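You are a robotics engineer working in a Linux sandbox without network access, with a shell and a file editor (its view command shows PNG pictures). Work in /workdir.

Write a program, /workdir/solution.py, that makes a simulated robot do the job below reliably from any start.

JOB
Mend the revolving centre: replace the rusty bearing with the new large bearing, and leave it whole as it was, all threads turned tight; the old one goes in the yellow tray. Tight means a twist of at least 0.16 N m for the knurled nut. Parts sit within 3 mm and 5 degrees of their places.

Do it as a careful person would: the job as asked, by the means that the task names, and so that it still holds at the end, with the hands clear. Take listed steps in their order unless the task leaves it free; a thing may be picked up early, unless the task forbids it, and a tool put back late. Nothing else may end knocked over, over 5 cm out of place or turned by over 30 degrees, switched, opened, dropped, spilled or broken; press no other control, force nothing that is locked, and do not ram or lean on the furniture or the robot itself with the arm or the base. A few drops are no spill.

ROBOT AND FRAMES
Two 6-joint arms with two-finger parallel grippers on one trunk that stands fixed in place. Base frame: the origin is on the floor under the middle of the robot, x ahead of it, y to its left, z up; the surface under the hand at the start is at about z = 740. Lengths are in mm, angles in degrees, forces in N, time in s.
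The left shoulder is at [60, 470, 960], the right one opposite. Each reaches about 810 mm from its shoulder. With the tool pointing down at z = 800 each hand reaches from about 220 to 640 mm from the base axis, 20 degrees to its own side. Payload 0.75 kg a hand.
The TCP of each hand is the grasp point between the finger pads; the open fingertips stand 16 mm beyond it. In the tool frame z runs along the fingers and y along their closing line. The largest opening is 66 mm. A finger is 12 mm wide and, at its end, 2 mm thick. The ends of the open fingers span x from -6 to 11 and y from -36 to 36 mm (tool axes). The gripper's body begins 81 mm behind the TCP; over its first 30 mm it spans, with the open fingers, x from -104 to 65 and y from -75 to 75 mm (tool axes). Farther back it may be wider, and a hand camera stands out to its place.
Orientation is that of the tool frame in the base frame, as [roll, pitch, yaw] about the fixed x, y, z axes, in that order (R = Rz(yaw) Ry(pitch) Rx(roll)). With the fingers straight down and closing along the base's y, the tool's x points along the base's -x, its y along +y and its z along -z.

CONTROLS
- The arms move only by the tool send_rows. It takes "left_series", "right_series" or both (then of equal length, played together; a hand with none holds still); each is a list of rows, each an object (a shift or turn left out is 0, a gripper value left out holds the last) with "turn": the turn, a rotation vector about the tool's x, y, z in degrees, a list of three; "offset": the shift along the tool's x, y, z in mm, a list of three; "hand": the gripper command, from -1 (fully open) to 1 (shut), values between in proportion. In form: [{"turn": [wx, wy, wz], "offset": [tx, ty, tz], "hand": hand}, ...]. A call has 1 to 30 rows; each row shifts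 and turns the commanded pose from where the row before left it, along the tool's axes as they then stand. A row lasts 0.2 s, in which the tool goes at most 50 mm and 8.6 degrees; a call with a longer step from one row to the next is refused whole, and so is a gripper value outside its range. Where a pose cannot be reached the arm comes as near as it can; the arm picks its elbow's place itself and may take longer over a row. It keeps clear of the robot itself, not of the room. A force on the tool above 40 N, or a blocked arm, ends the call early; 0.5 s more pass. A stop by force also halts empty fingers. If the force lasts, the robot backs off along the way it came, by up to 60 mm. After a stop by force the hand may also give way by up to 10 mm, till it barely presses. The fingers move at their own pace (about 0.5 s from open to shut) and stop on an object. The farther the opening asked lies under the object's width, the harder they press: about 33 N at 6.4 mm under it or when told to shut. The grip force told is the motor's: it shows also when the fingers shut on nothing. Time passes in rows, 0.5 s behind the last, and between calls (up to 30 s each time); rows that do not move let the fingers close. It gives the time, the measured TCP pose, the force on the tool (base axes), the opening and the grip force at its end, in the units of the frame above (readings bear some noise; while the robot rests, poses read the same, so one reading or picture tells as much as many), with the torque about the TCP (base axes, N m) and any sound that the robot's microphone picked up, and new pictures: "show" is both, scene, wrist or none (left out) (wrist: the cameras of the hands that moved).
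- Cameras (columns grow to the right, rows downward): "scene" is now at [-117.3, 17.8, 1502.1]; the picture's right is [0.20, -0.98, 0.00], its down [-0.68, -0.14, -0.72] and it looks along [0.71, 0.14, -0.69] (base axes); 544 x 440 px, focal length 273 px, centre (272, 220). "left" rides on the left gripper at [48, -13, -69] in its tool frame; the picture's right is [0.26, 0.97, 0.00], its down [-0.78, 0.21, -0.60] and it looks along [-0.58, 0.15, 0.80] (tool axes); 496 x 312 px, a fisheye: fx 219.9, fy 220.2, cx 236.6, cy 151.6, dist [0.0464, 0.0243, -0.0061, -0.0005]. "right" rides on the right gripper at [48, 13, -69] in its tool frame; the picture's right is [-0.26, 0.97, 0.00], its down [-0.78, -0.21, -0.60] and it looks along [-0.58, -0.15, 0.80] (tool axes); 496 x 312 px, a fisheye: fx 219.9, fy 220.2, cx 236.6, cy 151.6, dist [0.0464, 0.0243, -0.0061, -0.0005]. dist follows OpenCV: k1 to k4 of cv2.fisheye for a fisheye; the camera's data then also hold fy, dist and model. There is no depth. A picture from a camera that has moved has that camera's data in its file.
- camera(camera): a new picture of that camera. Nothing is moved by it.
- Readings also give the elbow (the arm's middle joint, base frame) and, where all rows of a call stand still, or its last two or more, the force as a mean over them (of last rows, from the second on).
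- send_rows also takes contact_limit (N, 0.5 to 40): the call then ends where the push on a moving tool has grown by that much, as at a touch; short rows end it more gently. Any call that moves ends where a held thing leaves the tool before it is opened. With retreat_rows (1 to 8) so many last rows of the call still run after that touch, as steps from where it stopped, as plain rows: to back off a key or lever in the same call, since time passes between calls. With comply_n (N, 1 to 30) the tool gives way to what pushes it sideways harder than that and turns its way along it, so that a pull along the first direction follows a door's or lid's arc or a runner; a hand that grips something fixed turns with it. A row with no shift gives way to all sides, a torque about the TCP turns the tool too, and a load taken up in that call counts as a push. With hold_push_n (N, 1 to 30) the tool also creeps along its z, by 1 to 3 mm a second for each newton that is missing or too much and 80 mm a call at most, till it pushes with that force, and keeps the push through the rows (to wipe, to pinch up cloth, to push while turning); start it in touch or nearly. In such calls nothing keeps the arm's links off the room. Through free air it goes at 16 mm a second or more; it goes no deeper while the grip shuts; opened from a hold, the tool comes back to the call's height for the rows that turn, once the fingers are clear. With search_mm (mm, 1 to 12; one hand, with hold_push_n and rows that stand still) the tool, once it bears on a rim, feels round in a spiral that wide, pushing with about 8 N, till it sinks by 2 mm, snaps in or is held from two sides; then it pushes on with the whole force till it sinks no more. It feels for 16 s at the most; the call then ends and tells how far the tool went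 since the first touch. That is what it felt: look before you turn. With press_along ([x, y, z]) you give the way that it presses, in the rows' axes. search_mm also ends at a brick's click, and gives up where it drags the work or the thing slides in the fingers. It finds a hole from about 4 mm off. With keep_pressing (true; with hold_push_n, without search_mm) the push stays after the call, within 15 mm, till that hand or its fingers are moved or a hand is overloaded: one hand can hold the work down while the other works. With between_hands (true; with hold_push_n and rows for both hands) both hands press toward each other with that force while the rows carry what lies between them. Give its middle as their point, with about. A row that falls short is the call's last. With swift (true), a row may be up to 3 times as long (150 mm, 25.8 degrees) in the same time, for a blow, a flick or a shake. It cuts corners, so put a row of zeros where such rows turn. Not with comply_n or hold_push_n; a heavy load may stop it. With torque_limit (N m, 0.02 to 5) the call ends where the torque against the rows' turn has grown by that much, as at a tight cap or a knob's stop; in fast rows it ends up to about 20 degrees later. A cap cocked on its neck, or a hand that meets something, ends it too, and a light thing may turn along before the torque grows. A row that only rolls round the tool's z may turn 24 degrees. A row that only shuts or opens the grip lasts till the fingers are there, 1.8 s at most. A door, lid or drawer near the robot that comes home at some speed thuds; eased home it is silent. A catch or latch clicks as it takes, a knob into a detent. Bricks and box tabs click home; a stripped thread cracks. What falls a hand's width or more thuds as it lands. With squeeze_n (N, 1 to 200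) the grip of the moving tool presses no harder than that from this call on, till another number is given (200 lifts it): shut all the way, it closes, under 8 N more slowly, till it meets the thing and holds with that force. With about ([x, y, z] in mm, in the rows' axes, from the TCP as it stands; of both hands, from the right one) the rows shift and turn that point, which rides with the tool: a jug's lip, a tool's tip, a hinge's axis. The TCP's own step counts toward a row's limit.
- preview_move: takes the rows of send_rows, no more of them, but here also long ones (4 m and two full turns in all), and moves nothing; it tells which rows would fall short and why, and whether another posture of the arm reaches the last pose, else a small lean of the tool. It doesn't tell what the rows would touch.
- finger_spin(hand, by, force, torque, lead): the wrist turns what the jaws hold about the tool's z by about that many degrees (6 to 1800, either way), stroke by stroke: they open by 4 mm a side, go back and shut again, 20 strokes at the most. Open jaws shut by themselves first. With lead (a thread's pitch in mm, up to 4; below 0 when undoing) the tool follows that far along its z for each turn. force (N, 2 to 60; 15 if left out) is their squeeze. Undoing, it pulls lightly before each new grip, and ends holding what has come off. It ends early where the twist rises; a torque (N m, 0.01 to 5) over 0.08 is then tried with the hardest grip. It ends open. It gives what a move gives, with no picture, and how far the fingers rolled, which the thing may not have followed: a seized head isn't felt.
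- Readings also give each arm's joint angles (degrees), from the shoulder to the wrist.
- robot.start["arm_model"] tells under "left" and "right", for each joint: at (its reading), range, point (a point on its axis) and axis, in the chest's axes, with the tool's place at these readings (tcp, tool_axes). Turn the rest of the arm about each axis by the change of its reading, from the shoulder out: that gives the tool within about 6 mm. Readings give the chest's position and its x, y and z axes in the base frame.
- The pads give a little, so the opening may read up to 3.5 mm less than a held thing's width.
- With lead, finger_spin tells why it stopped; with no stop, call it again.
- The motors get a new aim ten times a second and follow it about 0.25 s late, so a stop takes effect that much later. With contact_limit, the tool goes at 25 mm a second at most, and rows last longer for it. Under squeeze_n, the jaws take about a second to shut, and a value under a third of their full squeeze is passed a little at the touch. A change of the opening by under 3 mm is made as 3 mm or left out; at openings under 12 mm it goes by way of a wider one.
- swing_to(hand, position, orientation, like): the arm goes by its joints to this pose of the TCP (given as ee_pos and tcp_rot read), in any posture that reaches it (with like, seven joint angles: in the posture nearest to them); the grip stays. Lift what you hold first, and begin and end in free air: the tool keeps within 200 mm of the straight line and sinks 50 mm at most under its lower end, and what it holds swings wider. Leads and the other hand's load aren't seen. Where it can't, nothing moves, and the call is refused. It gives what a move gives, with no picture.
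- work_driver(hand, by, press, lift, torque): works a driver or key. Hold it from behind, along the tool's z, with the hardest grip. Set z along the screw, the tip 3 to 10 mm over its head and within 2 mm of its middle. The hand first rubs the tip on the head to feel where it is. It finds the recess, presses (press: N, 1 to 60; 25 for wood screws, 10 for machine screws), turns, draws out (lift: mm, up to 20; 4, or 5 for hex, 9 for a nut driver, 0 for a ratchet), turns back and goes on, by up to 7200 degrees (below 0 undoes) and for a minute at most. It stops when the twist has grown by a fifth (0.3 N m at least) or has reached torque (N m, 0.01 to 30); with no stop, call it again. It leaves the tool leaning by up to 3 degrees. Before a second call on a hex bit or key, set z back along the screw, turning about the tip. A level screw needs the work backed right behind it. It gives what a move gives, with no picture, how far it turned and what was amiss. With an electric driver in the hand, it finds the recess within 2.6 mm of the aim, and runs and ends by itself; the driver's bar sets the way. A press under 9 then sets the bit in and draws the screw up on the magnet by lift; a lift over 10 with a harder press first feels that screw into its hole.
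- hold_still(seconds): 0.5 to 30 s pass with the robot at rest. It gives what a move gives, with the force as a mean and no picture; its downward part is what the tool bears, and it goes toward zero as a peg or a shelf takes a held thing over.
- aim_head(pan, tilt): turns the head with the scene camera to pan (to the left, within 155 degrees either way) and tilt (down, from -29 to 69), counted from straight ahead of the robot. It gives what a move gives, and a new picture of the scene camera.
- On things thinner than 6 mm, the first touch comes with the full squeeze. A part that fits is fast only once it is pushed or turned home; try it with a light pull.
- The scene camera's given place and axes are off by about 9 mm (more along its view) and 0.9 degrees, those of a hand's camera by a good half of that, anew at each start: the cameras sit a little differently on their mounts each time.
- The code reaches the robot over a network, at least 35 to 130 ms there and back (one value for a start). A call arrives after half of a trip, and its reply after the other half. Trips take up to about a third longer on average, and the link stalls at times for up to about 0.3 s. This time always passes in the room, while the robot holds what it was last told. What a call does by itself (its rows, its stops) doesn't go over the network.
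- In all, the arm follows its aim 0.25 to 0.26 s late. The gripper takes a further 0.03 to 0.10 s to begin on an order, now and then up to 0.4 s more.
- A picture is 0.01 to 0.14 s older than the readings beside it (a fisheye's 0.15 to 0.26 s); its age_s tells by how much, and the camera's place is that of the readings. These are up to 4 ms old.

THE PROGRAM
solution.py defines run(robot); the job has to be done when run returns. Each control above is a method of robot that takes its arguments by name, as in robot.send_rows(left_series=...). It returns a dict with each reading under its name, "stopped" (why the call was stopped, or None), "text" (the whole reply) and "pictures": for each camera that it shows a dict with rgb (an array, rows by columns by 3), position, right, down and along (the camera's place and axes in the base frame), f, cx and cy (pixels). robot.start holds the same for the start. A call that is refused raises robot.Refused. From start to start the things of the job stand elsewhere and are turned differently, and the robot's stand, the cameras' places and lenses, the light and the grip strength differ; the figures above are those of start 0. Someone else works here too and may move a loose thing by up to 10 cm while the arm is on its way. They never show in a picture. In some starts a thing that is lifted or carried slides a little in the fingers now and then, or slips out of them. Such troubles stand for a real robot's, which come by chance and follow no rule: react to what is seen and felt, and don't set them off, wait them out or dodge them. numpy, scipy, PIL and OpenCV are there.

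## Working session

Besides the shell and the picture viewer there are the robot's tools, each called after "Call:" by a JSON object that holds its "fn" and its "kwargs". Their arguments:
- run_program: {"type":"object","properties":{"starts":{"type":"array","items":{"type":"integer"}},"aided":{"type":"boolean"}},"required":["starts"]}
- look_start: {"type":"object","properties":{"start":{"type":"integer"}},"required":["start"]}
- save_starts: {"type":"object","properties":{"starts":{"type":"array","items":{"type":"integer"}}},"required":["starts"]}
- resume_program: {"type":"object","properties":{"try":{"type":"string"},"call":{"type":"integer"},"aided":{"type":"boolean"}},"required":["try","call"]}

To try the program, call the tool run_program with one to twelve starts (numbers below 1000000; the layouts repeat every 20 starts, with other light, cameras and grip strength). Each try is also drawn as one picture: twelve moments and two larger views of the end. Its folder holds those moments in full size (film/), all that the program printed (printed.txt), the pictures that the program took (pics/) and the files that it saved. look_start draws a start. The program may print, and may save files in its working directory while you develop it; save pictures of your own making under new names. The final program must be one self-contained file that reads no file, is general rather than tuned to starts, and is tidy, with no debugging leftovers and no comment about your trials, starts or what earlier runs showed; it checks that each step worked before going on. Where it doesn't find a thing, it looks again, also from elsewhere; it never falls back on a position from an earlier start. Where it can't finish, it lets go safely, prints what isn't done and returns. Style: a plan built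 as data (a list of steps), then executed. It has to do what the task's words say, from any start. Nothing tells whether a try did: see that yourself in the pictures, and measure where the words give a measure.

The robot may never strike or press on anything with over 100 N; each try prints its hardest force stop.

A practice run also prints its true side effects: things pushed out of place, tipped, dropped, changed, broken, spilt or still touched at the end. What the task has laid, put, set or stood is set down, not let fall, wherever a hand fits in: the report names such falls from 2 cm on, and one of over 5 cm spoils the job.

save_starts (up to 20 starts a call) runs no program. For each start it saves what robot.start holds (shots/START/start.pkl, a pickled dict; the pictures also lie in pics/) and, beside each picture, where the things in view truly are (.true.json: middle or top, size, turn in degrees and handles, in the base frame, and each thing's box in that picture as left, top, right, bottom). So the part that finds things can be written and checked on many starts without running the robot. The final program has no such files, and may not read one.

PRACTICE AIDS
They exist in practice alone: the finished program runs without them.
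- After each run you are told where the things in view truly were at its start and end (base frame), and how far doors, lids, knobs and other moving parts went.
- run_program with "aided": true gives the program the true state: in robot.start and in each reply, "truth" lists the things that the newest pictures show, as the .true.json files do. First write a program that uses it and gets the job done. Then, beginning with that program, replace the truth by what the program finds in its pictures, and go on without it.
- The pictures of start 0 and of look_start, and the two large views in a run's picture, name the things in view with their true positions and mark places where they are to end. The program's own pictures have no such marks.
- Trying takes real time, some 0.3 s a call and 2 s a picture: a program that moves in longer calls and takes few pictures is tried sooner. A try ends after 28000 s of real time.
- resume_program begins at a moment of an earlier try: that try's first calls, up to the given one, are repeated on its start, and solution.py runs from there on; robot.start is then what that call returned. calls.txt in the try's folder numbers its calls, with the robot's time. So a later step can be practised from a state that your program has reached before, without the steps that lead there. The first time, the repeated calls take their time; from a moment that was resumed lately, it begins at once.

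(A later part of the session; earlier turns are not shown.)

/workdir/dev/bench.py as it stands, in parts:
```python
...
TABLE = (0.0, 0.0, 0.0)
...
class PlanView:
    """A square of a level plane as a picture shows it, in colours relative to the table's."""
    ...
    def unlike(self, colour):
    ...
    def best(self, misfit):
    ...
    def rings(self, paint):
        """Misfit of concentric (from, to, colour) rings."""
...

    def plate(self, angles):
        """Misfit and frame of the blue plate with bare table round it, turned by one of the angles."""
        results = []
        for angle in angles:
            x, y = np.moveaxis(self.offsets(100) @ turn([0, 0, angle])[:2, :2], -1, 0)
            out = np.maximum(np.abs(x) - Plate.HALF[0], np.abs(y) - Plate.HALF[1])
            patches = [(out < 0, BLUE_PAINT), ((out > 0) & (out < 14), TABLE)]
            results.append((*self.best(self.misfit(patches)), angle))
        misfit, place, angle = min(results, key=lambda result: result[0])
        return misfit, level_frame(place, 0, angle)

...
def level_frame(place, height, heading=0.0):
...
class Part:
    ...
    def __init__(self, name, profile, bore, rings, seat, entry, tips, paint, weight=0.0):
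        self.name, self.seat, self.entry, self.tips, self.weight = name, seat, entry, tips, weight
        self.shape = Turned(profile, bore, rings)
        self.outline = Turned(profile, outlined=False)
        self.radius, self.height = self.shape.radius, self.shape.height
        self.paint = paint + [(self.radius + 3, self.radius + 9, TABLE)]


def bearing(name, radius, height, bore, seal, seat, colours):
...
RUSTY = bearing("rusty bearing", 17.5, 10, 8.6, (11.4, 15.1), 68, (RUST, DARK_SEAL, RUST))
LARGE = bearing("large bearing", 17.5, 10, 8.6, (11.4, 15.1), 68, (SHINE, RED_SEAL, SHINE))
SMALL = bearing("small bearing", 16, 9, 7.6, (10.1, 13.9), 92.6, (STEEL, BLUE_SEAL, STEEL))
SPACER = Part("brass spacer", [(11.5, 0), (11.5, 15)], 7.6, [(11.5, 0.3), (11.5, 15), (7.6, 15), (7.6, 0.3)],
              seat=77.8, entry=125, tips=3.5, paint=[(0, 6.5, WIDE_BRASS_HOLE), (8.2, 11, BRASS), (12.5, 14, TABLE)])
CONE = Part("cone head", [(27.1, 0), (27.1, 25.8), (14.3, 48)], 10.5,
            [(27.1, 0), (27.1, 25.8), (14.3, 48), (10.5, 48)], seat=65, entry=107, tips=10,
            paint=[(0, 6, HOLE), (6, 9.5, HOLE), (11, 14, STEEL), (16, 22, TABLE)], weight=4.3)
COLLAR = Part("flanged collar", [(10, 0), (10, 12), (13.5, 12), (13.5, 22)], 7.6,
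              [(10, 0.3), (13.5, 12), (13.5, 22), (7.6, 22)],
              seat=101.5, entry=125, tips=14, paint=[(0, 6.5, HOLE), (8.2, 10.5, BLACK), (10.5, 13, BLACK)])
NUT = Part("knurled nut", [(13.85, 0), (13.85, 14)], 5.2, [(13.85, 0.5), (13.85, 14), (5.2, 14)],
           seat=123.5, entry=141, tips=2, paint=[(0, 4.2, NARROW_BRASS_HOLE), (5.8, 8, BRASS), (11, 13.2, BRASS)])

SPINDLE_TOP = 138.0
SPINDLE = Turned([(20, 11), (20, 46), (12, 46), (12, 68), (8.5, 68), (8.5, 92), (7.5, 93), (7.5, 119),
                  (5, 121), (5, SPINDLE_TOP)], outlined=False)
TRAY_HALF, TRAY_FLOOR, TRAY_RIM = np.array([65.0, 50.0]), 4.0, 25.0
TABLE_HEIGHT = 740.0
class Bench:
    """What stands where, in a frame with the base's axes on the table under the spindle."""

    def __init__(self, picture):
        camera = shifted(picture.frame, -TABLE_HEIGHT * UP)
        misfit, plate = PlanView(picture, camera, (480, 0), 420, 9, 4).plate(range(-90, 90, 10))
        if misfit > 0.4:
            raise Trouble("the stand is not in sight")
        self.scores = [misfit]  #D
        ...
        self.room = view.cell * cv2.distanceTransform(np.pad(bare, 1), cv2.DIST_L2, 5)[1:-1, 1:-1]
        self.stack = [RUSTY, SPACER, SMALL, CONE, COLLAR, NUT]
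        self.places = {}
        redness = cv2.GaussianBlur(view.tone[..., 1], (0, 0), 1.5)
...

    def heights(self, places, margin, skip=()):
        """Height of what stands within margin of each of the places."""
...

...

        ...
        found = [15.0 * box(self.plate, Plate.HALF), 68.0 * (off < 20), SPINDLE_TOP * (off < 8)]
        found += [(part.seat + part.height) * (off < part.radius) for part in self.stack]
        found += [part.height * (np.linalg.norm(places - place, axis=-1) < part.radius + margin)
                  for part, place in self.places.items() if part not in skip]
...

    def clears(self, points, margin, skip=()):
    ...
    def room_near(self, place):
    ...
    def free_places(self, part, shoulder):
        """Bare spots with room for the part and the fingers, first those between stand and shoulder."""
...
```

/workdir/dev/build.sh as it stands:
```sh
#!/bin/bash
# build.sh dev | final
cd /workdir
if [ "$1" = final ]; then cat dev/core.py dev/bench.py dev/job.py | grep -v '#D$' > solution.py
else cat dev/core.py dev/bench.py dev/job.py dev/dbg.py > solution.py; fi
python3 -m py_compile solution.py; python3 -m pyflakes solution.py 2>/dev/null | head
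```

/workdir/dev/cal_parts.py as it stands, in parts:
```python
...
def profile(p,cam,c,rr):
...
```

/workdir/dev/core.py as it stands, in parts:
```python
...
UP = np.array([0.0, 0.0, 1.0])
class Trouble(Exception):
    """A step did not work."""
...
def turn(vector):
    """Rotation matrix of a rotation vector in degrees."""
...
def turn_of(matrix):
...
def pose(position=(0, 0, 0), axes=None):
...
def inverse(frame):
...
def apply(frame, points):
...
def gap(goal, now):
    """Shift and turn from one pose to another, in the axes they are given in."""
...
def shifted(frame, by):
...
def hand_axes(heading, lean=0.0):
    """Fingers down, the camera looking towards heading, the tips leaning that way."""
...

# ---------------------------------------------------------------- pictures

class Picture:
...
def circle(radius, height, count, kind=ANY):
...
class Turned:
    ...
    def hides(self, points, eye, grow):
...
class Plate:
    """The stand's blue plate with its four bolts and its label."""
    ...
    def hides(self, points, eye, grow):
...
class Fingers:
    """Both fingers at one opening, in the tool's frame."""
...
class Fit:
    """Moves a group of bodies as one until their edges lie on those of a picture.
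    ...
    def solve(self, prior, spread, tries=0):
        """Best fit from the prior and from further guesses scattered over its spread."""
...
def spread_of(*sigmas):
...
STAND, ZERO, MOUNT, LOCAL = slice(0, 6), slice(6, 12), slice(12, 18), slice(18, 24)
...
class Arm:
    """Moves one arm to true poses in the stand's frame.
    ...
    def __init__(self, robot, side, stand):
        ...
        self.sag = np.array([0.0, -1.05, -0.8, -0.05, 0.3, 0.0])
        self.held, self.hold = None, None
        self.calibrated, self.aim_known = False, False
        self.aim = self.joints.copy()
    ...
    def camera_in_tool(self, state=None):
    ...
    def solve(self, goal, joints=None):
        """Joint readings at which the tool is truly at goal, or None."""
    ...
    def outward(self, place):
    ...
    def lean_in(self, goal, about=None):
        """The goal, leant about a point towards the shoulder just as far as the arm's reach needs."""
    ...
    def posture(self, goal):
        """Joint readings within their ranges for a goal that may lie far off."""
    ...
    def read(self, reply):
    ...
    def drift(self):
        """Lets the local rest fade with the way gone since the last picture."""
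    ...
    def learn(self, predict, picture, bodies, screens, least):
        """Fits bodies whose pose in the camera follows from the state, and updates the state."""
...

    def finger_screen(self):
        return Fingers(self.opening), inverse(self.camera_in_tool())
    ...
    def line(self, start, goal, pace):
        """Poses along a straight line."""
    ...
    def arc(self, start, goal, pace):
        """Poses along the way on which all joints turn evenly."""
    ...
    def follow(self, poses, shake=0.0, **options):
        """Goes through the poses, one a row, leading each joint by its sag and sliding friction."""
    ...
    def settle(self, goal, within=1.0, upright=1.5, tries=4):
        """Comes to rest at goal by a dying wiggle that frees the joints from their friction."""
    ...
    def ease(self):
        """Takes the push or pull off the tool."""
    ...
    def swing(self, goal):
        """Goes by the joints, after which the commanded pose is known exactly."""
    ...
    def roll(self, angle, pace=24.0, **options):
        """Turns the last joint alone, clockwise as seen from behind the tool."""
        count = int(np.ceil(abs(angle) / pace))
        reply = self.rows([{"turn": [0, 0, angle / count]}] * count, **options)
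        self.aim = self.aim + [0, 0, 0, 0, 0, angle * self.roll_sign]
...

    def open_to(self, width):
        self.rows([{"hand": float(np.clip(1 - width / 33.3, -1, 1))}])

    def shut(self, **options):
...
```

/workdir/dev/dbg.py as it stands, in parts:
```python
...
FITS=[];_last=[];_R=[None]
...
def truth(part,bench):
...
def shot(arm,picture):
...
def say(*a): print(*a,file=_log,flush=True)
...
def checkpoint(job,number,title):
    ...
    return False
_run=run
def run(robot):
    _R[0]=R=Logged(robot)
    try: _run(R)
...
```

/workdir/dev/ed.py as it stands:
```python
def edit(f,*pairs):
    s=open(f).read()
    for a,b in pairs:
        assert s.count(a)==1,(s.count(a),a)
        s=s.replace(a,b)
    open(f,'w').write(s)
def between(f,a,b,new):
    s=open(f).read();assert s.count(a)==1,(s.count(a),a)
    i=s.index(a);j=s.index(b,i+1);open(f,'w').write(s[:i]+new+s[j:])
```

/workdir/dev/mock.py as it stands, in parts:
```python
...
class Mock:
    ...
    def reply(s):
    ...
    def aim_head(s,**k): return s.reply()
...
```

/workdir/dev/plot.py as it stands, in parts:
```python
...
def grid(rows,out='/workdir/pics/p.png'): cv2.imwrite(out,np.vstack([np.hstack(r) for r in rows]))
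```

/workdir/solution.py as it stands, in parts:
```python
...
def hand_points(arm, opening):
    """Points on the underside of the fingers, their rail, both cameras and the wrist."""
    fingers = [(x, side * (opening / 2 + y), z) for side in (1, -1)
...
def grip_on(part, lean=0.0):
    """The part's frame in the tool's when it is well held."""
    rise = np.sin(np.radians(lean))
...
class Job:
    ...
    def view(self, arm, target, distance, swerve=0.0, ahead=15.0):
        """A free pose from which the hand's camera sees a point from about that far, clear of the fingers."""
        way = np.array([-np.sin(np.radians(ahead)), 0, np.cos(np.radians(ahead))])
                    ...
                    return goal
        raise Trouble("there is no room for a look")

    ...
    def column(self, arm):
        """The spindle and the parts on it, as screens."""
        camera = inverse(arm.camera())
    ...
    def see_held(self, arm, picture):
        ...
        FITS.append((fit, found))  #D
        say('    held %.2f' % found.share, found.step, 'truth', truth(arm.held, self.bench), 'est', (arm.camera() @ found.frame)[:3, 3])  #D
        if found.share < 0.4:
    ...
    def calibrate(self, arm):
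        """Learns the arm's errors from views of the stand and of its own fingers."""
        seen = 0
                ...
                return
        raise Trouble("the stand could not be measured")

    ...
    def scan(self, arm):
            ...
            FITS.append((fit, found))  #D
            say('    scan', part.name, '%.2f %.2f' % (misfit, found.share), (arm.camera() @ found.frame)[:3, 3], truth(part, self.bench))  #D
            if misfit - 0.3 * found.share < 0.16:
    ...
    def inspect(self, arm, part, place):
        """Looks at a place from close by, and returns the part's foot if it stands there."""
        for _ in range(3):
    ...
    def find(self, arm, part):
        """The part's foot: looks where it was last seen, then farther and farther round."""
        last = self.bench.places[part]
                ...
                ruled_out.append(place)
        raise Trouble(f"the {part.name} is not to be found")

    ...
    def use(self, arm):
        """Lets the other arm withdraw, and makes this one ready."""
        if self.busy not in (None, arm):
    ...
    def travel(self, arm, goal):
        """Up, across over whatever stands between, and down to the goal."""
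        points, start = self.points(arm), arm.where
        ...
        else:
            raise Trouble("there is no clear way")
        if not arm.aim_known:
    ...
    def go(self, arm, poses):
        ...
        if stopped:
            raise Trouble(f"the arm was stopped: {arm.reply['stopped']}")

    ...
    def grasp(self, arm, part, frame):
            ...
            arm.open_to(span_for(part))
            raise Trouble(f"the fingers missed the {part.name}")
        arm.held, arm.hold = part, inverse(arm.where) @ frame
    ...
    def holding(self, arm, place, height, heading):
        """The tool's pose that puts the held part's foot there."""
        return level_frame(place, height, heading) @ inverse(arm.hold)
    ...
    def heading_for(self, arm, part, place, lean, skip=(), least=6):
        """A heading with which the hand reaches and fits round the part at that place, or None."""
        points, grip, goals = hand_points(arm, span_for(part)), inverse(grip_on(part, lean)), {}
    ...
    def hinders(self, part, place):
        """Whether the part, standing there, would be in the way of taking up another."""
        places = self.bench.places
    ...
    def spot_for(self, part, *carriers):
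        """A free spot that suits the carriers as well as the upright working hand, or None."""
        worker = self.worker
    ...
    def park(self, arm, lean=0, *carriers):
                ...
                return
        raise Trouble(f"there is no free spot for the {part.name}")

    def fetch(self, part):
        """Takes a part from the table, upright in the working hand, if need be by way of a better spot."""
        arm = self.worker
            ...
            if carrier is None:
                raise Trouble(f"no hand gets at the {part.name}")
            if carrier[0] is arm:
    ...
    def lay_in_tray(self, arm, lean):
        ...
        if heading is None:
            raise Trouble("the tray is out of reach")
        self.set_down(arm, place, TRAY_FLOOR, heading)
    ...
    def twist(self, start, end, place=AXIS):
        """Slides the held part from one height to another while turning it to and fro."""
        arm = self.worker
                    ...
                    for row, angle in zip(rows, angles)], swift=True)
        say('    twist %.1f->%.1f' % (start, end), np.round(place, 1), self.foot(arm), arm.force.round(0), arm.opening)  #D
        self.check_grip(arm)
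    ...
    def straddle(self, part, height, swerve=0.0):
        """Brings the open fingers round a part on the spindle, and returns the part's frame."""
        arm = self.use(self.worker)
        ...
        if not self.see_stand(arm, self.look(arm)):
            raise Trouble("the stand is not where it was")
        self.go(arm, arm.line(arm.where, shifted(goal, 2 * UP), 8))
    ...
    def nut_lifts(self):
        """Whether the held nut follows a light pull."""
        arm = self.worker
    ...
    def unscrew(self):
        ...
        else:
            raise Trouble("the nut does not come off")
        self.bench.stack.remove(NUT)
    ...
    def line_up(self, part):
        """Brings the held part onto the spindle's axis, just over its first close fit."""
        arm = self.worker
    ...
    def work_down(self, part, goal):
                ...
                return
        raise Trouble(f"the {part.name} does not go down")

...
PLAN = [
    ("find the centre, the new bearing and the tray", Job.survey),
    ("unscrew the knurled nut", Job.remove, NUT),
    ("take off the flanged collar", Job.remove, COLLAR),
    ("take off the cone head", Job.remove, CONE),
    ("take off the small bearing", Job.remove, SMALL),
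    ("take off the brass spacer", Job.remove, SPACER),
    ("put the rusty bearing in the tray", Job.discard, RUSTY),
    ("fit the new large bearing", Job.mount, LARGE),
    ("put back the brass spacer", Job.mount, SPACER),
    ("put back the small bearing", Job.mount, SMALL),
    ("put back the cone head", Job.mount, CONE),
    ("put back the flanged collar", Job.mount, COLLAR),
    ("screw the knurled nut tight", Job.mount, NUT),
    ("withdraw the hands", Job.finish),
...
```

```bash
cd /workdir; cp dev/job.py dev/job_v1.py; python3 - <<'EOF'
import sys;sys.path.insert(0,'dev')
from ed import *
edit('dev/bench.py',
("        self.stack = [RUSTY, SPACER, SMALL, CONE, COLLAR, NUT]\n","        self.stack = {part: part.seat for part in (RUSTY, SPACER, SMALL, CONE, COLLAR, NUT)}\n"),
("        found += [(part.seat + part.height) * (off < part.radius) for part in self.stack]\n","        found += [(foot + part.height) * (off < part.radius) for part, foot in self.stack.items()]\n"),
('''    """What stands where, in a frame with the base's axes on the table under the spindle."""''',
'''    """What stands where, in a frame with the base's axes on the table under the spindle.

    stack holds the heights of the parts on the spindle, places the spots of those on the table.
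    """'''),
("SPINDLE_TOP = 138.0\n","BEARINGS = (RUSTY, LARGE, SMALL)\n\nSPINDLE_TOP, THREAD_START = 138.0, 133.0\n"),
("        self.paint = paint + [(self.radius + 3, self.radius + 9, TABLE)]\n",
 "        self.paint = paint + [(self.radius + 3, self.radius + 9, TABLE)]\n        self.top = [ring for ring in paint if bore < ring[0] < profile[-1][0]]\n"),
("    def plate(self, angles):",'''    def middle_misfit(self, paint):
        """Misfit of what shows of concentric rings round the middle."""
        off = np.linalg.norm(self.grid - self.grid.mean((0, 1)), axis=-1)
        cells = [self.unlike(colour)[self.seen & (off >= low) & (off <= high)] for low, high, colour in paint]
        return np.r_[0.6, np.concatenate(cells)].mean()

    def plate(self, angles):'''),
)
edit('dev/core.py',
("        count = int(np.ceil(abs(angle) / pace))\n","        count = int(np.ceil(abs(angle) / pace + 1e-9 * (angle == 0)))\n".replace(" + 1e-9 * (angle == 0)","").replace("int(np.ceil(abs(angle) / pace))","max(1, int(np.ceil(abs(angle) / pace)))")),
("    def open_to(self, width):\n","    def open_to(self, width):\n        self.span = width\n"),
("        self.held, self.hold = None, None\n","        self.held, self.hold, self.lean, self.span = None, None, 0, 66.0\n"),
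)
EOF
cat > dev/job.py <<'EOF'


# ---------------------------------------------------------------- the job

AXIS = np.zeros(2)
OVER_SPINDLE = 178.0
HELD_SPREAD = spread_of(1.5, 0.4, 2.0, 0.7, 5.0, 0.01)
STROKE = 240
TIGHT = 0.33
ATTEMPTS = 4


def hand_points(arm, opening):
    """Points on the underside of the fingers, their rail, both cameras and the wrist."""
    fingers = [(x, side * (opening / 2 + y), z) for side in (1, -1)
               for z, xs, ys in ((16, (-5, 10), (0, 3)), (0, (-8, 12), (0, 10)), (-20, (-15, 0, 16), (3, 18)),
                                 (-45, (-22, 3, 28), (5, 17, 28))) for x in xs for y in ys]
    rail = [(x, y, z) for x, z in ((-20, -81), (0, -81), (20, -81), (20, -105)) for y in np.linspace(-76, 76, 12)]
    camera = [(x, arm.mount[1, 3] + y, z) for y in (-12, 0, 12)
              for x, z in ((35, -95), (46, -78), (64, -80), (62, -100))]
    wrist = [(x, y, z) for y in (-21, -7, 7, 21) for x, z in
             ((26, -145), (26, -170), (26, -195), (-44, -95), (-66, -114), (-90, -106), (-112, -100), (-120, -122))]
    return np.array(fingers + rail + camera + wrist)


def grip_on(part, lean=0.0):
    """The part's frame in the tool's when it is well held."""
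    rise = np.sin(np.radians(lean))
    aside = (1.2 if part is NUT else 1.8) + 4 * rise
    return inverse(pose([0, 0, part.tips + 4 + 7 * rise], hand_axes(0, lean)) @ pose([-aside, 0, -12]))


def span_for(part):
    return min(66.0, 2 * part.radius + 14)


def round_about(count):
    """A small shift off the axis, another one each time."""
    return turn([0, 0, 137 * count])[:2, 0] * (0.9 + 0.2 * count)


class Job:
    def __init__(self, robot):
        self.robot = robot
        self.arms = [Arm(robot, side, pose(TABLE_HEIGHT * UP)) for side in ("left", "right")]
        self.worker = self.busy = self.bench = self.lost = None

    # seeing

    def view(self, arm, target, distance, swerve=0.0, ahead=15.0):
        """A free pose from which the hand's camera sees a point from about that far, clear of the fingers."""
        way = np.array([-np.sin(np.radians(ahead)), 0, np.cos(np.radians(ahead))])
        for farther in range(0, 200, 15):
            for aside in (0, 30, -30):
                axes = hand_axes(arm.outward(target) + swerve + aside)
                sight = arm.mount[:3, 3] * [1, 0, 1] + (distance + farther) * way
                goal = arm.lean_in(pose(target - axes @ sight, axes), target)
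                if self.bench.clears(apply(goal, self.points(arm)), 18):
                    return goal
        raise Trouble("there is no room for a look")

    def points(self, arm):
        points = hand_points(arm, arm.opening)
        if arm.held:
            return np.vstack([points, apply(arm.hold, circle(arm.held.radius, 0, 8)[:, :3])])
        return points

    def screens(self, arm):
        screens = [arm.finger_screen()]
        if arm.held:
            screens.append((arm.held.outline, inverse(arm.camera_in_tool()) @ arm.hold))
        return screens

    def column(self, arm, but=None):
        """The spindle and the parts on it, as screens."""
        camera = inverse(arm.camera())
        return [(SPINDLE, camera)] + [(part.outline, camera @ pose(foot * UP))
                                      for part, foot in self.bench.stack.items() if part is not but]

    def look(self, arm):
        picture = arm.picture()
        arm.drift()
        shot(arm, picture)  #D
        return picture

    def see_stand(self, arm, picture):
        bodies = [(Plate(), self.bench.plate), (SPINDLE, pose())]
        whole = NUT in self.bench.stack and not arm.calibrated
        bodies += [(part.shape if whole and part in (CONE, NUT) else part.outline, pose(foot * UP))
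                   for part, foot in self.bench.stack.items()]
        return arm.learn(lambda state: inverse(arm.camera(state)), picture, bodies, self.screens(arm), 0.45).good

    def see_held(self, arm, picture):
        """Measures how the part sits in the fingers, and returns whether it is still held well."""
        part, camera = arm.held, inverse(arm.camera_in_tool())
        fit = Fit(picture, [(part.shape, pose())], [arm.finger_screen()] + self.column(arm))
        found = fit.solve(camera @ arm.hold, HELD_SPREAD, 4)
        if found.share < 0.55:
            found = max(found, fit.solve(camera @ arm.hold, 9 * HELD_SPREAD, 8), key=lambda other: other.share)
        FITS.append((fit, found))  #D
        say('    held %.2f' % found.share, found.step, 'truth', truth(arm.held, self.bench), 'est', (arm.camera() @ found.frame)[:3, 3], 'hold', (inverse(camera) @ found.frame)[:3, 3] - grip_on(part, arm.lean)[:3, 3])  #D
        if found.share < 0.38:
            return False
        arm.hold[:3, 3] = (inverse(camera) @ found.frame)[:3, 3]
        aside, _, out = arm.hold[:3, 3] - grip_on(part, arm.lean)[:3, 3]
        return np.hypot(*found.step[3:5]) < 6 and -4 < aside < 4.5 and -5 < out < 4

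    def see_on_spindle(self, arm, picture, part):
        """The height at which the part sits on the spindle, or None if it is not seen there."""
        camera, screens = inverse(arm.camera()), self.screens(arm) + self.column(arm, part)
        fit = Fit(picture, [(part.shape, pose())], screens)
        found = max((fit.solve(camera @ pose(height * UP), spread_of(0.7, 0.7, 2, 1, 1, 0.01))
                     for height in np.arange(part.seat, SPINDLE_TOP + 2, 4)),
                    key=lambda found: found.share * (found.weight > 15))
        foot = (arm.camera() @ found.frame)[:3, 3]
        view = PlanView(picture, arm.camera(), foot, 90, foot[2] + part.height, 1.0, screens[:2])
        FITS.append((fit, found))  #D
        say('    on spindle', part.name, '%.2f %.2f' % (found.share, view.middle_misfit(part.top)), foot, truth(part, self.bench))  #D
        return foot[2] if found.share > 0.5 and view.middle_misfit(part.top) < 0.55 else None

    def calibrate(self, arm):
        """Learns the arm's errors from views of the stand and of its own fingers."""
        seen = 0
        for swerve, distance, opening in ((0, 290, 66), (45, 225, 45), (-30, 225, 56), (20, 330, 66), (-50, 260, 45)):
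            arm.open_to(opening)
            self.travel(arm, self.view(arm, 50 * UP, distance, swerve, 22))
            picture = self.look(arm)
            arm.learn(lambda state: inverse(arm.camera_in_tool(state)), picture,
                      [(Fingers(arm.opening), pose())], (), 0.5)
            seen += self.see_stand(arm, picture)
            if seen == 3:
                break
        else:
            raise Trouble("the stand could not be measured")
        say('  calibrated', arm.side, arm.state)  #D
        arm.calibrated = True
        if arm is self.worker:
            self.bench.plate = level_frame(AXIS, 0, arm.unturn_stand()) @ self.bench.plate

    def misfits(self, arm, picture, part, middle, half):
        """A plan view round a place, and how unlike the part standing on the table each of its cells is."""
        view = PlanView(picture, arm.camera(), middle, half, part.height, 1.0, self.screens(arm))
        return view, view.rings(part.paint) + (self.bench.heights(view.grid, 0, self.bench.places) > 0)

    def doubt(self, arm, picture, part, misfit, place):
        """How doubtful it is that the part stands at about that place, and its foot there."""
        if misfit > 0.45:
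            return 1.0, None
        fit = Fit(picture, [(part.shape, pose())], self.screens(arm))
        rise = 0.4 if arm is self.worker else 2.5
        found = fit.solve(inverse(arm.camera()) @ level_frame(place, 0), spread_of(2, 2, rise, 0.4, 0.4, 0.01), 3)
        FITS.append((fit, found))  #D
        say('    scan', part.name, '%.2f %.2f' % (misfit, found.share), (arm.camera() @ found.frame)[:3, 3], truth(part, self.bench))  #D
        return misfit - 0.3 * found.share if found.share > 0.45 else 1.0, (arm.camera() @ found.frame)[:3, 3]

    def scan(self, arm, picture):
        """Notes where the loose parts in a picture stand now, and returns their feet."""
        sightings, seen = [], {}
        for part, last in self.bench.places.items():
            view, misfit = self.misfits(arm, picture, part, last, 135)
            far = np.linalg.norm(view.grid - last, axis=-1) > 25
            for cells, most in ((misfit + far, 0.2), (misfit + ~far, 0.1)):
                doubt, foot = self.doubt(arm, picture, part, *view.best(cells))
                if doubt < most:
                    sightings.append((doubt, part, foot))
        eye = arm.camera()[:3, 3]
        for _, part, foot in sorted(sightings, key=lambda sighting: sighting[0]):
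            top = foot + part.height * UP
            if part not in seen and not any(other.outline.hides(np.array([top - spot]), eye - spot, 2)[0]
                                            for other, spot in seen.items()):
                seen[part] = foot
        self.bench.places.update({part: foot[:2] for part, foot in seen.items()})
        return seen

    def inspect(self, arm, part, place):
        """Looks at a place from close by, and returns the part's foot if it stands there."""
        for _ in range(3):
            self.travel(arm, self.view(arm, np.r_[place, part.height], 140))
            foot = self.scan(arm, self.look(arm)).get(part)
            if foot is None or np.linalg.norm(foot[:2] - place) < 25:
                return foot
            place = foot[:2]
        return None

    def find(self, arm, part):
        """The part's foot: looks where it was last seen, then farther and farther round."""
        last = self.bench.places[part]
        foot, ruled_out = self.inspect(arm, part, last), []
        for off, angle in [(0, 0)] + [(off, angle) for off in (130, 260) for angle in range(0, 360, 60)]:
            middle = last + turn([0, 0, angle])[:2, 0] * off
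            if foot is None and self.bench.room_near(middle) > 20:
                self.travel(arm, self.view(arm, np.r_[middle, 0], 320))
                view, misfit = self.misfits(arm, self.look(arm), part, middle, 170)
                misfit, place = view.best(misfit + sum(np.linalg.norm(view.grid - spot, axis=-1) < 20
                                                       for spot in ruled_out))
                say('    search', part.name, middle, '%.2f' % misfit, place, truth(part, self.bench))  #D
                if misfit < 0.5:
                    self.bench.places[part] = place
                    foot = self.inspect(arm, part, place)
                    ruled_out.append(place)
        if foot is None:
            self.bench.places[part] = last
            raise Trouble(f"the {part.name} is not to be found")
        return foot

    def find_tray(self, arm):
        """Notes where the tray is now, and returns the picture that shows it."""
        for swerve, distance in ((0, 330), (40, 400), (-40, 400)):
            self.travel(arm, self.view(arm, self.bench.tray[:3, 3], distance, swerve, 10))
            picture = self.look(arm)
            tray = PlanView(picture, arm.camera(), self.bench.tray[:2, 3], 200, 20, 2, self.screens(arm)).tray()
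            say('  tray', None if tray is None else tray[:2, 3], self.bench.tray[:2, 3])  #D
            if tray is not None:
                self.bench.tray = tray
                return picture
        raise Trouble("the tray is not to be found")

    # moving about

    def rest(self, arm):
        side = 1 if arm.side == "left" else -1
        goal = inverse(arm.stand) @ pose([310, 430 * side, 1040], hand_axes(0))
        if arm is self.busy:
            self.travel(arm, goal)
        else:
            arm.swing(goal)

    def use(self, arm):
        """Lets the other arm withdraw, and makes this one ready."""
        if self.busy not in (None, arm):
            self.rest(self.busy)
        self.busy = arm
        if not arm.calibrated:
            self.calibrate(arm)
        return arm

    def travel(self, arm, goal):
        """Up, across over whatever stands between, and down to the goal."""
        points, start = self.points(arm), arm.where
        far = np.linalg.norm(goal[:2, 3] - start[:2, 3]) > 40
        for level in range(55 if far else 0, 300, 6):
            first, last = (arm.lean_in(shifted(end, max(0, level - apply(end, points)[:, 2].min()) * UP))
                           for end in (start, goal))
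            if self.bench.clears(np.array([apply(frame, points) for frame in arm.arc(first, last, 12)]), 12):
                break
        else:
            raise Trouble("there is no clear way")
        if not arm.aim_known:
            self.go(arm, arm.line(start, first, 10))
            arm.swing(first)
            start = first
        up, down = (arm.line(a, b, pace) if np.linalg.norm(gap(a, b)[:3]) > 2 else []
                    for a, b, pace in ((start, first, 10), (last, goal, 15)))
        self.go(arm, up + arm.arc(first, last, 25) + down)

    def go(self, arm, poses, **options):
        stopped = not arm.follow(poses, **options)
        self.check_grip(arm)
        if stopped:
            raise Trouble(f"the arm was stopped: {arm.reply['stopped']}")

    def go_to(self, arm, goal, pace, **options):
        self.go(arm, arm.line(arm.where, goal, pace), **options)

    # holding

    def grips(self, arm, part):
        return -5 < arm.opening - 2 * part.radius < 2.5

    def check_grip(self, arm):
        part = arm.held
        if part and not self.grips(arm, part):
            say('    GRIP', part.name, arm.opening, self.foot(arm))  #D
            self.bench.places[part] = self.foot(arm)[:2]
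            self.lost, arm.held = part, None
            raise Trouble(f"the {part.name} has left the fingers")

    def grasp(self, arm, part, frame, lean=0):
        arm.shut()
        if not self.grips(arm, part):
            say('    MISS', part.name, arm.opening, truth(part, self.bench))  #D
            raise Trouble(f"the fingers missed the {part.name}")
        arm.held, arm.hold, arm.lean = part, inverse(arm.where) @ frame, lean
        arm.hold[1, 3] = 0.0
        self.bench.places.pop(part, None)
        self.bench.stack.pop(part, None)

    def release(self, arm):
        part, foot = arm.held, self.foot(arm)
        if self.on_spindle(arm):
            self.bench.stack[part] = max(foot[2], part.seat)
        else:
            self.bench.places[part] = foot[:2]
        arm.held = None
        arm.ease()
        arm.open_to(span_for(part))

    def foot(self, arm):
        return apply(arm.where, arm.hold[:3, 3])

    def on_spindle(self, arm):
        foot = self.foot(arm)
        return np.linalg.norm(foot[:2]) < 15 and foot[2] < SPINDLE_TOP + 3

    def holding(self, arm, place, height, heading):
        """The tool's pose that puts the held part's foot there."""
        return level_frame(place, height, heading) @ inverse(arm.hold)

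    # choosing arms and spots; a carrier is an arm with the lean of its hand

    @property
    def upright(self):
        return self.worker, 0

    def heading_for(self, carrier, part, place, skip=(), least=6):
        """A heading with which the hand reaches and fits round the part at that place, or None."""
        arm, lean = carrier
        points, grip, goals = hand_points(arm, span_for(part)), inverse(grip_on(part, lean)), {}
        for swerve in sorted(range(-150, 151, 5), key=abs):
            goal = level_frame(place, 0, arm.outward(place) + swerve) @ grip
            stretch, reach = arm.stretch(goal)
            if stretch > reach - least / 3:
                break
            goals[swerve] = apply(goal, points)
        for margin in range(15, least - 1, -3):
            for swerve, points in goals.items():
                if self.bench.clears(points, margin, (part, *skip)):
                    return arm.outward(place) + swerve
        return None

    def carriers(self, part, place, skip=()):
        """The carriers that serve for the part at that place, the handiest first."""
        ways = [(self.upright, 6)] + [((arm, lean), least) for least, most in ((12, 33), (6, 45))
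                                      for arm in self.arms for lean in range(0, most + 1, 3)]
        return (carrier for carrier, least in ways if self.heading_for(carrier, part, place, skip, least) is not None)

    def hinders(self, part, place):
        """Whether the part, standing there, would be in the way of taking up another."""
        places = self.bench.places
        others = {other: spot for other, spot in places.items() if other is not part}
        near = [other for other, spot in others.items() if np.linalg.norm(spot - place) < 190]
        handiest = []
        for self.bench.places in (others, {**others, part: place}):
            handiest.append([next(self.carriers(other, others[other]), None) for other in near])
        self.bench.places = places
        return handiest[0] != handiest[1]

    def spot_for(self, part, *carriers):
        """A free spot that suits the carriers as well as the upright working hand, or None."""
        shoulder = self.worker.shoulder
        for place in self.bench.free_places(part, shoulder):
            if (260 < np.linalg.norm(place - shoulder[:2]) < 565
                    and all(self.heading_for(carrier, part, place, (), 15) is not None
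                            for carrier in (*carriers, self.upright)) and not self.hinders(part, place)):
                return place
        return None

    # on the table

    def pick(self, carrier, part, foot):
        arm, lean = carrier
        frame = level_frame(foot, foot[2], self.heading_for(carrier, part, foot[:2]))
        goal = frame @ inverse(grip_on(part, lean))
        arm.open_to(span_for(part))
        self.travel(arm, shifted(goal, (part.height - part.tips + 10) * UP))
        self.go_to(arm, shifted(goal, 3 * UP), 6)
        arm.settle(goal, 1.0, 1.2)
        self.grasp(arm, part, frame, lean)
        say('  picked', part.name, arm.side, 'lean', lean, 'op', arm.opening, arm.hold[:3, 3])  #D
        self.go_to(arm, shifted(goal, 25 * UP), 6)

    def take(self, part, suits):
        """Picks the part up with the handiest carrier that suits, and returns that carrier, or None."""
        def suitable():
            return filter(suits, self.carriers(part, self.bench.places[part]))

        looked = []
        for _ in self.arms:
            arm = next((arm for arm, _ in suitable() if arm not in looked), None if looked else self.busy)
            if arm is None:
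                break
            foot = self.find(self.use(arm), part)
            looked.append(arm)
            carrier = next((carrier for carrier in suitable() if carrier[0] is arm), None)
            if carrier:
                self.pick(carrier, part, foot)
                return carrier
        return None

    def fetch(self, part):
        """Takes a part from the table, upright in the working hand, if need be by way of a better spot."""
        for _ in range(3):
            carrier = self.take(part, lambda way: way == self.upright or self.spot_for(part, way) is not None)
            if carrier == self.upright:
                return
            if carrier:
                self.park()
        raise Trouble(f"no hand gets at the {part.name}")

    def set_down(self, arm, place, level, heading):
        part = arm.held
        self.travel(arm, self.holding(arm, place, level + 20, heading))
        self.see_held(arm, self.look(arm))
        for depth in (4, 8):
            self.go_to(arm, self.holding(arm, place, level - depth, heading), 3)
            height = self.foot(arm)[2] - level
            if height > 3 - depth and not 2 < height < 6:
                break
        say('  down', part.name, self.foot(arm), level, depth, arm.force.round(0))  #D
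        if height > 6:
            raise Trouble(f"something is in the way of the {part.name}")
        self.release(arm)
        self.go_to(arm, shifted(arm.where, (part.height - part.tips + 12) * UP), 7)

    def park(self, *onward):
        """Stands the held part on a free spot, from which the onward carriers can take it."""
        arm = self.busy
        part, carrier = arm.held, (arm, arm.lean)
        for _ in range(4):
            place = self.spot_for(part, carrier, *onward)
            if place is None:
                break
            self.travel(arm, self.view(arm, np.r_[place, 0], 200, ahead=6))
            self.scan(arm, self.look(arm))
            heading = self.heading_for(carrier, part, place)
            if heading is not None and self.bench.heights(place, part.radius + 25) == 0:
                return self.set_down(arm, place, 0, heading)
        raise Trouble(f"there is no free spot for the {part.name}")

    def tray_heading(self, carrier, part):
        return self.heading_for(carrier, part, self.bench.tray[:2, 3], ["tray"])

    def lay_in_tray(self, arm, heading):
        part = arm.held
        self.set_down(arm, self.bench.tray[:2, 3], TRAY_FLOOR, heading)
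        place = self.bench.places[part]
        picture = self.find_tray(arm)
        view = PlanView(picture, arm.camera(), place, 200, TRAY_FLOOR + part.height, 1.0, self.screens(arm))
        inside = np.abs((view.grid - self.bench.tray[:2, 3]) @ self.bench.tray[:2, :2]) < TRAY_HALF - 15
        misfit, _ = view.best(view.rings(part.top) + ~inside.all(-1))
        say('  in tray %.2f' % misfit, _, truth(part, self.bench))  #D
        if misfit > 0.55:
            raise Trouble(f"the {part.name} is not seen in the tray")
        del self.bench.places[part]

    # on the spindle

    def at_axis(self, height, swerve=0.0, place=AXIS):
        """The working hand's pose that puts the held part on the spindle's axis."""
        return self.holding(self.worker, place, height, self.worker.outward(AXIS) + swerve)

    def check_spindle(self, part, swerve=0.0):
        """Looks down the spindle, notes how high the part sits on it, and returns whether it is seen there."""
        arm = self.use(self.worker)
        self.travel(arm, pose(OVER_SPINDLE * UP, hand_axes(arm.outward(AXIS) + swerve)))
        picture = self.look(arm)
        if not self.see_stand(arm, picture):
            arm.calibrated = False
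            raise Trouble("the stand is not where it was")
        height = self.see_on_spindle(arm, picture, part)
        if height is not None:
            self.bench.stack[part] = part.seat if height < part.seat + 2.5 else height
            self.bench.places.pop(part, None)
        return height is not None

    def straddle(self, part, swerve=0.0):
        """Brings the open fingers round a part on the spindle, and returns the part's frame."""
        arm = self.use(self.worker)
        arm.open_to(span_for(part))
        self.check_spindle(part, swerve)
        frame = level_frame(AXIS, self.bench.stack[part], arm.outward(AXIS) + swerve)
        goal = frame @ inverse(grip_on(part))
        self.go_to(arm, shifted(goal, 2 * UP), 8)
        arm.settle(goal)
        return frame

    def twist(self, start, end, place=AXIS):
        """Slides the held part from one height to another while turning it to and fro."""
        arm = self.worker
        arm.follow([self.at_axis(start + (end - start) * row / 12, 20 * (abs((row - 3) % 12 - 6) - 3), place)
                    for row in range(1, 13)], swift=True)
        say('    twist %.1f->%.1f' % (start, end), np.round(place, 1), self.foot(arm), arm.force.round(0), arm.opening)  #D
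        self.check_grip(arm)
        return self.foot(arm)[2]

    def work_up(self):
        """Twists the held part up and off the spindle."""
        arm = self.worker
        aim = height = self.foot(arm)[2]
        for _ in range(20):
            if height > arm.held.entry - 1:
                return self.go_to(arm, self.at_axis(SPINDLE_TOP + 15), 4)
            start, aim = aim, height + 14
            height = self.twist(start, aim)
        raise Trouble(f"the {arm.held.name} is stuck on the spindle")

    def line_up(self):
        """Brings the held part onto the spindle's axis, just over its first close fit."""
        arm = self.worker
        part = arm.held
        self.travel(arm, self.at_axis(SPINDLE_TOP + 18))
        picture = self.look(arm)
        if not self.see_held(arm, picture):
            raise Trouble(f"the {part.name} has shifted in the fingers")
        self.see_stand(arm, picture)
        arm.settle(self.at_axis(SPINDLE_TOP + 4), 1.0, 3.0)
        if part.entry < SPINDLE_TOP:
            self.go_to(arm, self.at_axis(part.entry), 3, shake=1.0)
        arm.settle(self.at_axis(part.entry), 0.6, 2.0)

    def work_down(self):
        """Twists the held part down to its seat, feeling round where it meets a shoulder.

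        Only the bearings are pressed home; the other parts sink the last bit without a twist.
        """
        arm = self.worker
        part, snug = arm.held, arm.held in BEARINGS
        aim = height = self.foot(arm)[2]
        stalls = 0
        while height > part.seat + (-0.3 if not snug else 2 if stalls else -0.3) + 6 * (not snug):
            if stalls == 9:
                raise Trouble(f"the {part.name} does not go down")
            guided = height < part.entry - 9
            start = aim
            aim = max(height - (10 if guided else 6) - min(stalls, 3), part.seat - (9 if snug else 0))
            before, height = height, self.twist(start, aim, AXIS if guided or stalls < 2 else round_about(stalls))
            stalls = stalls + 1 if before - height < 0.7 else 0
        if not snug:
            self.go_to(arm, self.at_axis(part.seat - 1.5), 2, shake=1.0)
            say('    sunk', self.foot(arm), arm.force.round(0), arm.opening)  #D

    # the nut

    def grip_nut(self, swerve):
        """Rolls the open hand to one side, takes the nut there, and returns the height of its foot."""
        arm = self.worker
        if arm.held:
            self.release(arm)
        frame = level_frame(AXIS, self.bench.stack[NUT], arm.outward(AXIS) + swerve)
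        goal = frame @ inverse(grip_on(NUT))
        arm.roll((arm.posture(goal)[5] - arm.aim[5]) * arm.roll_sign)
        off = apply(goal, arm.pivot) - apply(arm.where, arm.pivot)
        if np.hypot(*off[:2]) > 1.5 or abs(off[2]) > 1.8:
            arm.settle(goal, 1.2, 1.5)
        self.grasp(arm, NUT, frame)
        self.see_held(arm, self.look(arm))
        return self.foot(arm)[2]

    def turn_nut(self, angle, pace=24.0, **options):
        """Turns the held nut clockwise, and returns whether the turn was stopped."""
        arm = self.worker
        stopped = arm.roll(angle, pace, **options)["stopped"]
        say('    turn %.0f' % angle, self.foot(arm), arm.opening, arm.force.round(0), 'M', arm.moment[2], 'j6 %.1f' % arm.joints[5], bool(stopped))  #D
        self.check_grip(arm)
        return bool(stopped)

    def nut_lifts(self):
        """Whether the held nut follows a light pull."""
        arm = self.worker
        before = self.foot(arm)[2]
        self.go_to(arm, shifted(arm.where, 7 * UP), 2)
        say('    pull', self.foot(arm)[2] - before, arm.force.round(0))  #D
        return self.foot(arm)[2] - before > 2.5

    def unscrew(self):
        arm = self.worker
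        self.straddle(NUT, -STROKE / 2)
        for _ in range(18):
            height = self.grip_nut(-STROKE / 2)
            if _ == 0: [self.turn_nut(-4, 4) for k in range(9)]  #D
            self.turn_nut(-STROKE + 36 * (_ == 0))
            if height > THREAD_START - 2.5 and self.nut_lifts():
                return self.go_to(arm, shifted(arm.where, 20 * UP), 4)
        raise Trouble("the nut does not come off")

    def start_nut(self):
        """Lowers the held nut over the spindle's end onto the start of the thread."""
        arm = self.worker
        for attempt in range(8):
            place = round_about(attempt) if attempt else AXIS
            self.go_to(arm, self.at_axis(THREAD_START - 3, place=place), 1.2, shake=1.0)
            say('    start', self.foot(arm), arm.force.round(0), arm.opening)  #D
            if self.foot(arm)[2] < THREAD_START + 2.5:
                return
            self.go_to(arm, self.at_axis(NUT.entry), 3)
        raise Trouble("the nut does not go onto the spindle")

    def tighten(self):
        """Turns the nut on in small steps, and returns whether it has become tight within this stroke."""
        arm = self.worker
        while arm.joints[5] * arm.roll_sign < STROKE / 2 + 30:
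            self.turn_nut(5, 5)
            if abs(arm.moment[2]) > TIGHT:
                return True
        return False

    def screw_down(self):
        arm = self.worker
        for _ in range(18):
            height = self.grip_nut(STROKE / 2)
            self.go_to(arm, shifted(arm.where, -(4 if height > THREAD_START - 2 else 1) * UP), 2)
            if self.turn_nut(STROKE, 24 if height > NUT.seat + 2.5 else 8, torque_limit=0.15) and self.tighten():
                return
        raise Trouble("the nut does not get tight")

    # steps

    def survey(self):
        for arm in self.arms:
            self.rest(arm)
        for pan, tilt in ((0, 50), (14, 46), (-14, 54), (0, 40)):
            self.robot.aim_head(pan=pan, tilt=tilt)
            try:
                self.bench = Bench(Picture(self.robot.camera(camera="scene")["pictures"]["scene"]))
                break
            except Trouble as trouble:
                missing = trouble
        else:
            raise missing
        for arm in self.arms:
            arm.stand = self.bench.frame
        self.arms.sort(key=lambda arm: np.linalg.norm(arm.shoulder))
        self.worker = self.arms[0]

    def take_off(self, part):
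        if part is NUT:
            return self.unscrew()
        self.grasp(self.worker, part, self.straddle(part))
        say('  grasp', part.name, self.worker.opening, self.worker.hold[:3, 3])  #D
        self.work_up()

    def remove(self, part):
        if part in self.bench.stack:
            self.take_off(part)
            self.park()

    def discard(self, part):
        if part in self.bench.stack:
            self.take_off(part)
        for _ in range(4):
            if not self.busy.held and not self.take(part, lambda way: self.tray_heading(way, part) is not None):
                self.fetch(part)
            arm = self.busy
            carrier = arm, arm.lean
            if self.tray_heading(carrier, part) is not None:
                self.find_tray(arm)
            heading = self.tray_heading(carrier, part)
            if heading is not None:
                return self.lay_in_tray(arm, heading)
            onward = (way for way in self.carriers(part, self.bench.tray[:2, 3], ["tray"])
                      if self.spot_for(part, carrier, way) is not None)
            self.park(next(onward, carrier))
        raise Trouble("the tray is out of reach")

    def mount(self, part):
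        arm = self.worker
        if part in self.bench.stack:
            self.grasp(arm, part, self.straddle(part))
        else:
            self.fetch(part)
            self.line_up()
        self.work_down()
        self.release(arm)
        self.check_spindle(part)
        if self.bench.stack[part] > part.seat + 2.5:
            raise Trouble(f"the {part.name} is not home")

    def fasten(self):
        if NUT in self.bench.stack:
            self.straddle(NUT, STROKE / 2)
        else:
            self.fetch(NUT)
            self.line_up()
            self.start_nut()
        self.screw_down()
        self.release(self.worker)
        self.check_spindle(NUT)
        if self.bench.stack[NUT] > NUT.seat + 2.5:
            raise Trouble("the nut is not home")

    def withdraw(self):
        if self.busy:
            self.rest(self.busy)

    def recover(self):
        """Empties the hand safely, and finds out where a lost part has got to."""
        arm = self.busy
        if arm is None:
            return
        if arm.held and self.on_spindle(arm):
            if arm.held is NUT or self.foot(arm)[2] < arm.held.entry - 12:
                self.release(arm)
            else:
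                self.work_up()
        if arm.held:
            return self.park()
        arm.ease()
        arm.open_to(arm.span)
        part, self.lost = self.lost, None
        if part and not (np.linalg.norm(self.bench.places[part]) < 40 and self.check_spindle(part)):
            self.find(self.busy, part)


PLAN = [
    ("find the centre, the new bearing and the tray", Job.survey),
    ("unscrew the knurled nut", Job.remove, NUT),
    ("take off the flanged collar", Job.remove, COLLAR),
    ("take off the cone head", Job.remove, CONE),
    ("take off the small bearing", Job.remove, SMALL),
    ("take off the brass spacer", Job.remove, SPACER),
    ("put the rusty bearing in the tray", Job.discard, RUSTY),
    ("fit the new large bearing", Job.mount, LARGE),
    ("put back the brass spacer", Job.mount, SPACER),
    ("put back the small bearing", Job.mount, SMALL),
    ("put back the cone head", Job.mount, CONE),
    ("put back the flanged collar", Job.mount, COLLAR),
    ("screw the knurled nut tight", Job.fasten),
]


def worked(job, action, *things):
    try:
        action(job, *things)
        return True
    except (Trouble, job.robot.Refused) as trouble:
        print(f"{action.__name__}: {trouble}")
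        say('TROUBLE', action.__name__, trouble)  #D
        return False


def carry_out(job, action, *things):
    for _ in range(ATTEMPTS):
        if worked(job, action, *things):
            return True
        any(worked(job, Job.recover) for _ in range(3))
    return False


def run(robot):
    job = Job(robot)
    for number, (title, *step) in enumerate(PLAN):
        if checkpoint(job, number, title): continue  #D
        if not carry_out(job, *step):
            print("not done:", "; ".join(title for title, *_ in PLAN[number:]))
            break
    carry_out(job, Job.withdraw)
    say('END t%.0f' % robot.clock)  #D
EOF
python3 - <<'EOF'
import sys;sys.path.insert(0,'dev')
from ed import *
edit('dev/core.py',("    def finger_screen(self):",'''    def unturn_stand(self):
        """Takes the turn about the spindle out of the stand's frame, and returns it."""
        angle = self.state[STAND][5]
        self.state[STAND][3:] = turn_of(turn(self.state[STAND][3:]) @ turn([0, 0, -angle]))
        return angle

    def finger_screen(self):'''))
edit('dev/job.py',("        while height > part.seat + (-0.3 if not snug else 2 if stalls else -0.3) + 6 * (not snug):","        while height > part.seat + (6 if not snug else 2 if stalls else -0.3):"))
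edit('dev/dbg.py',("_run=run\n","_run=run\nif os.path.exists('/workdir/dev/plan.txt'): PLAN=eval(open('/workdir/dev/plan.txt').read())\n"))
EOF
cat dev/mock.py; bash dev/build.sh dev
```

```text
import sys,os,pickle,glob,time
os.makedirs('/tmp/mock',exist_ok=True);os.chdir('/tmp/mock')
exec(open('/workdir/solution.py').read())
class Mock:
    class Refused(Exception): pass
    def __init__(s,k,move=None):
        f=sorted(glob.glob('/workdir/runs/*_start%d/scene.pkl'%k))[-1]
        s.start,a,s.scene=pickle.load(open(f,'rb'));s.start=dict(s.start,clock=0)
        s.A={side:Arm(s,side,pose()) for side in ('left','right')};s.op={'left':66,'right':66};s.width=0;s.t=0;s.emin=99
        s.cmd={side:a.nominal(a.joints) for side,a in s.A.items()}
    def reply(s):
        r=dict(stopped=None,clock=s.t,text='')
        for side,a in s.A.items():
            F=a.nominal(a.joints);r[side+'_joint angles']=np.insert(a.joints,2,0);r[side+'_ee_pos']=F[:3,3];r[side+'_tcp_rot']=Rotation.from_matrix(F[:3,:3]).as_euler('xyz',degrees=True)
            r[side+'_opening']=s.op[side];r[side+'_ft_force']=[0,0,0];r[side+'_moment']=[0,0,0]
        return r
    def send_rows(s,left_series=None,right_series=None,swift=False,**k):
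        side='left' if left_series else 'right';a=s.A[side];rows=left_series or right_series;assert len(rows)<=30
        q=a.joints+a.sag
        for row in rows:
            o,t=row.get('offset',[0,0,0]),row.get('turn',[0,0,0]);m=3 if swift else 1
            assert np.linalg.norm(o)<=50*m and (np.linalg.norm(t)<=8.6*m or (np.linalg.norm(t)<=24.001 and not any(o) and not any(t[:2])))
            s.cmd[side]=s.cmd[side]@nudge(np.r_[o,t]);q=a.solve_nominal(s.cmd[side],q);s.t+=.2
            assert q is not None and (q>a.limits[:,0]).all() and (q<a.limits[:,1]+1).all(),q
            s.emin=min(s.emin,q[2])
            if 'hand' in row: s.op[side]=max(33.3*(1-row['hand']),s.width if row['hand']==1 else 0)
        a.joints=q-a.sag;s.t+=.6;return s.reply()
    def swing_to(s,hand,position,orientation,like):
        a=s.A[hand];s.cmd[hand]=pose(position,Rotation.from_euler('xyz',orientation,degrees=True).as_matrix());a.joints=np.array(like)[JOINTS]-a.sag;return s.reply()
    def aim_head(s,**k): return s.reply()
    def camera(s,camera): return dict(pictures=s.scene['pictures'] if camera=='scene' else s.start['pictures'])
g0=Job.grasp
def grasp(s,arm,part,frame,*a,**k): M.width=2*part.radius-1.4;return g0(s,arm,part,frame,*a,**k)
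Job.grasp=grasp;Job.see_stand=lambda *a,**k:True;Job.see_held=lambda *a,**k:0;Arm.learn=lambda *a:None;shot=lambda *a:None
Job.scan=lambda s,arm,*a,**k:{p:np.r_[x,0] for p,x in s.bench.places.items()};PlanView.tray0=PlanView.tray
PlanView.tray=lambda s:s.tray0() if s.cell==3 else None
sd=Job.set_down
def set_down(s,arm,place,level,heading): ev.append('%s>%s%s'%(arm.held.name[:3],arm.side[0],place.round(0).astype(int)));return sd(s,arm,place,level,heading)
Job.set_down=set_down;pk=Job.pick
def pick(s,arm,part,foot,lean):
    if lean or arm is not s.worker: ev.append('pick %s %s lean%d'%(part.name[:3],arm.side[0],lean))
    return pk(s,arm,part,foot,lean)
Job.pick=pick;b0=Bench.__init__
def binit(s,p):
    b0(s,p);T={x['name']:x for x in M.start['truth']+M.scene['truth']};s.places[LARGE]=np.array(T['large bearing']['centre'][:2])-T['knurled nut']['centre'][:2]
Bench.__init__=binit
for k in map(int,sys.argv[1:]):
    M=Mock(k);ev=[];t=time.time();run(M);print(k,'t%.0f cpu%.0f elbow%.0f'%(M.t,time.time()-t,M.emin),*ev)
```

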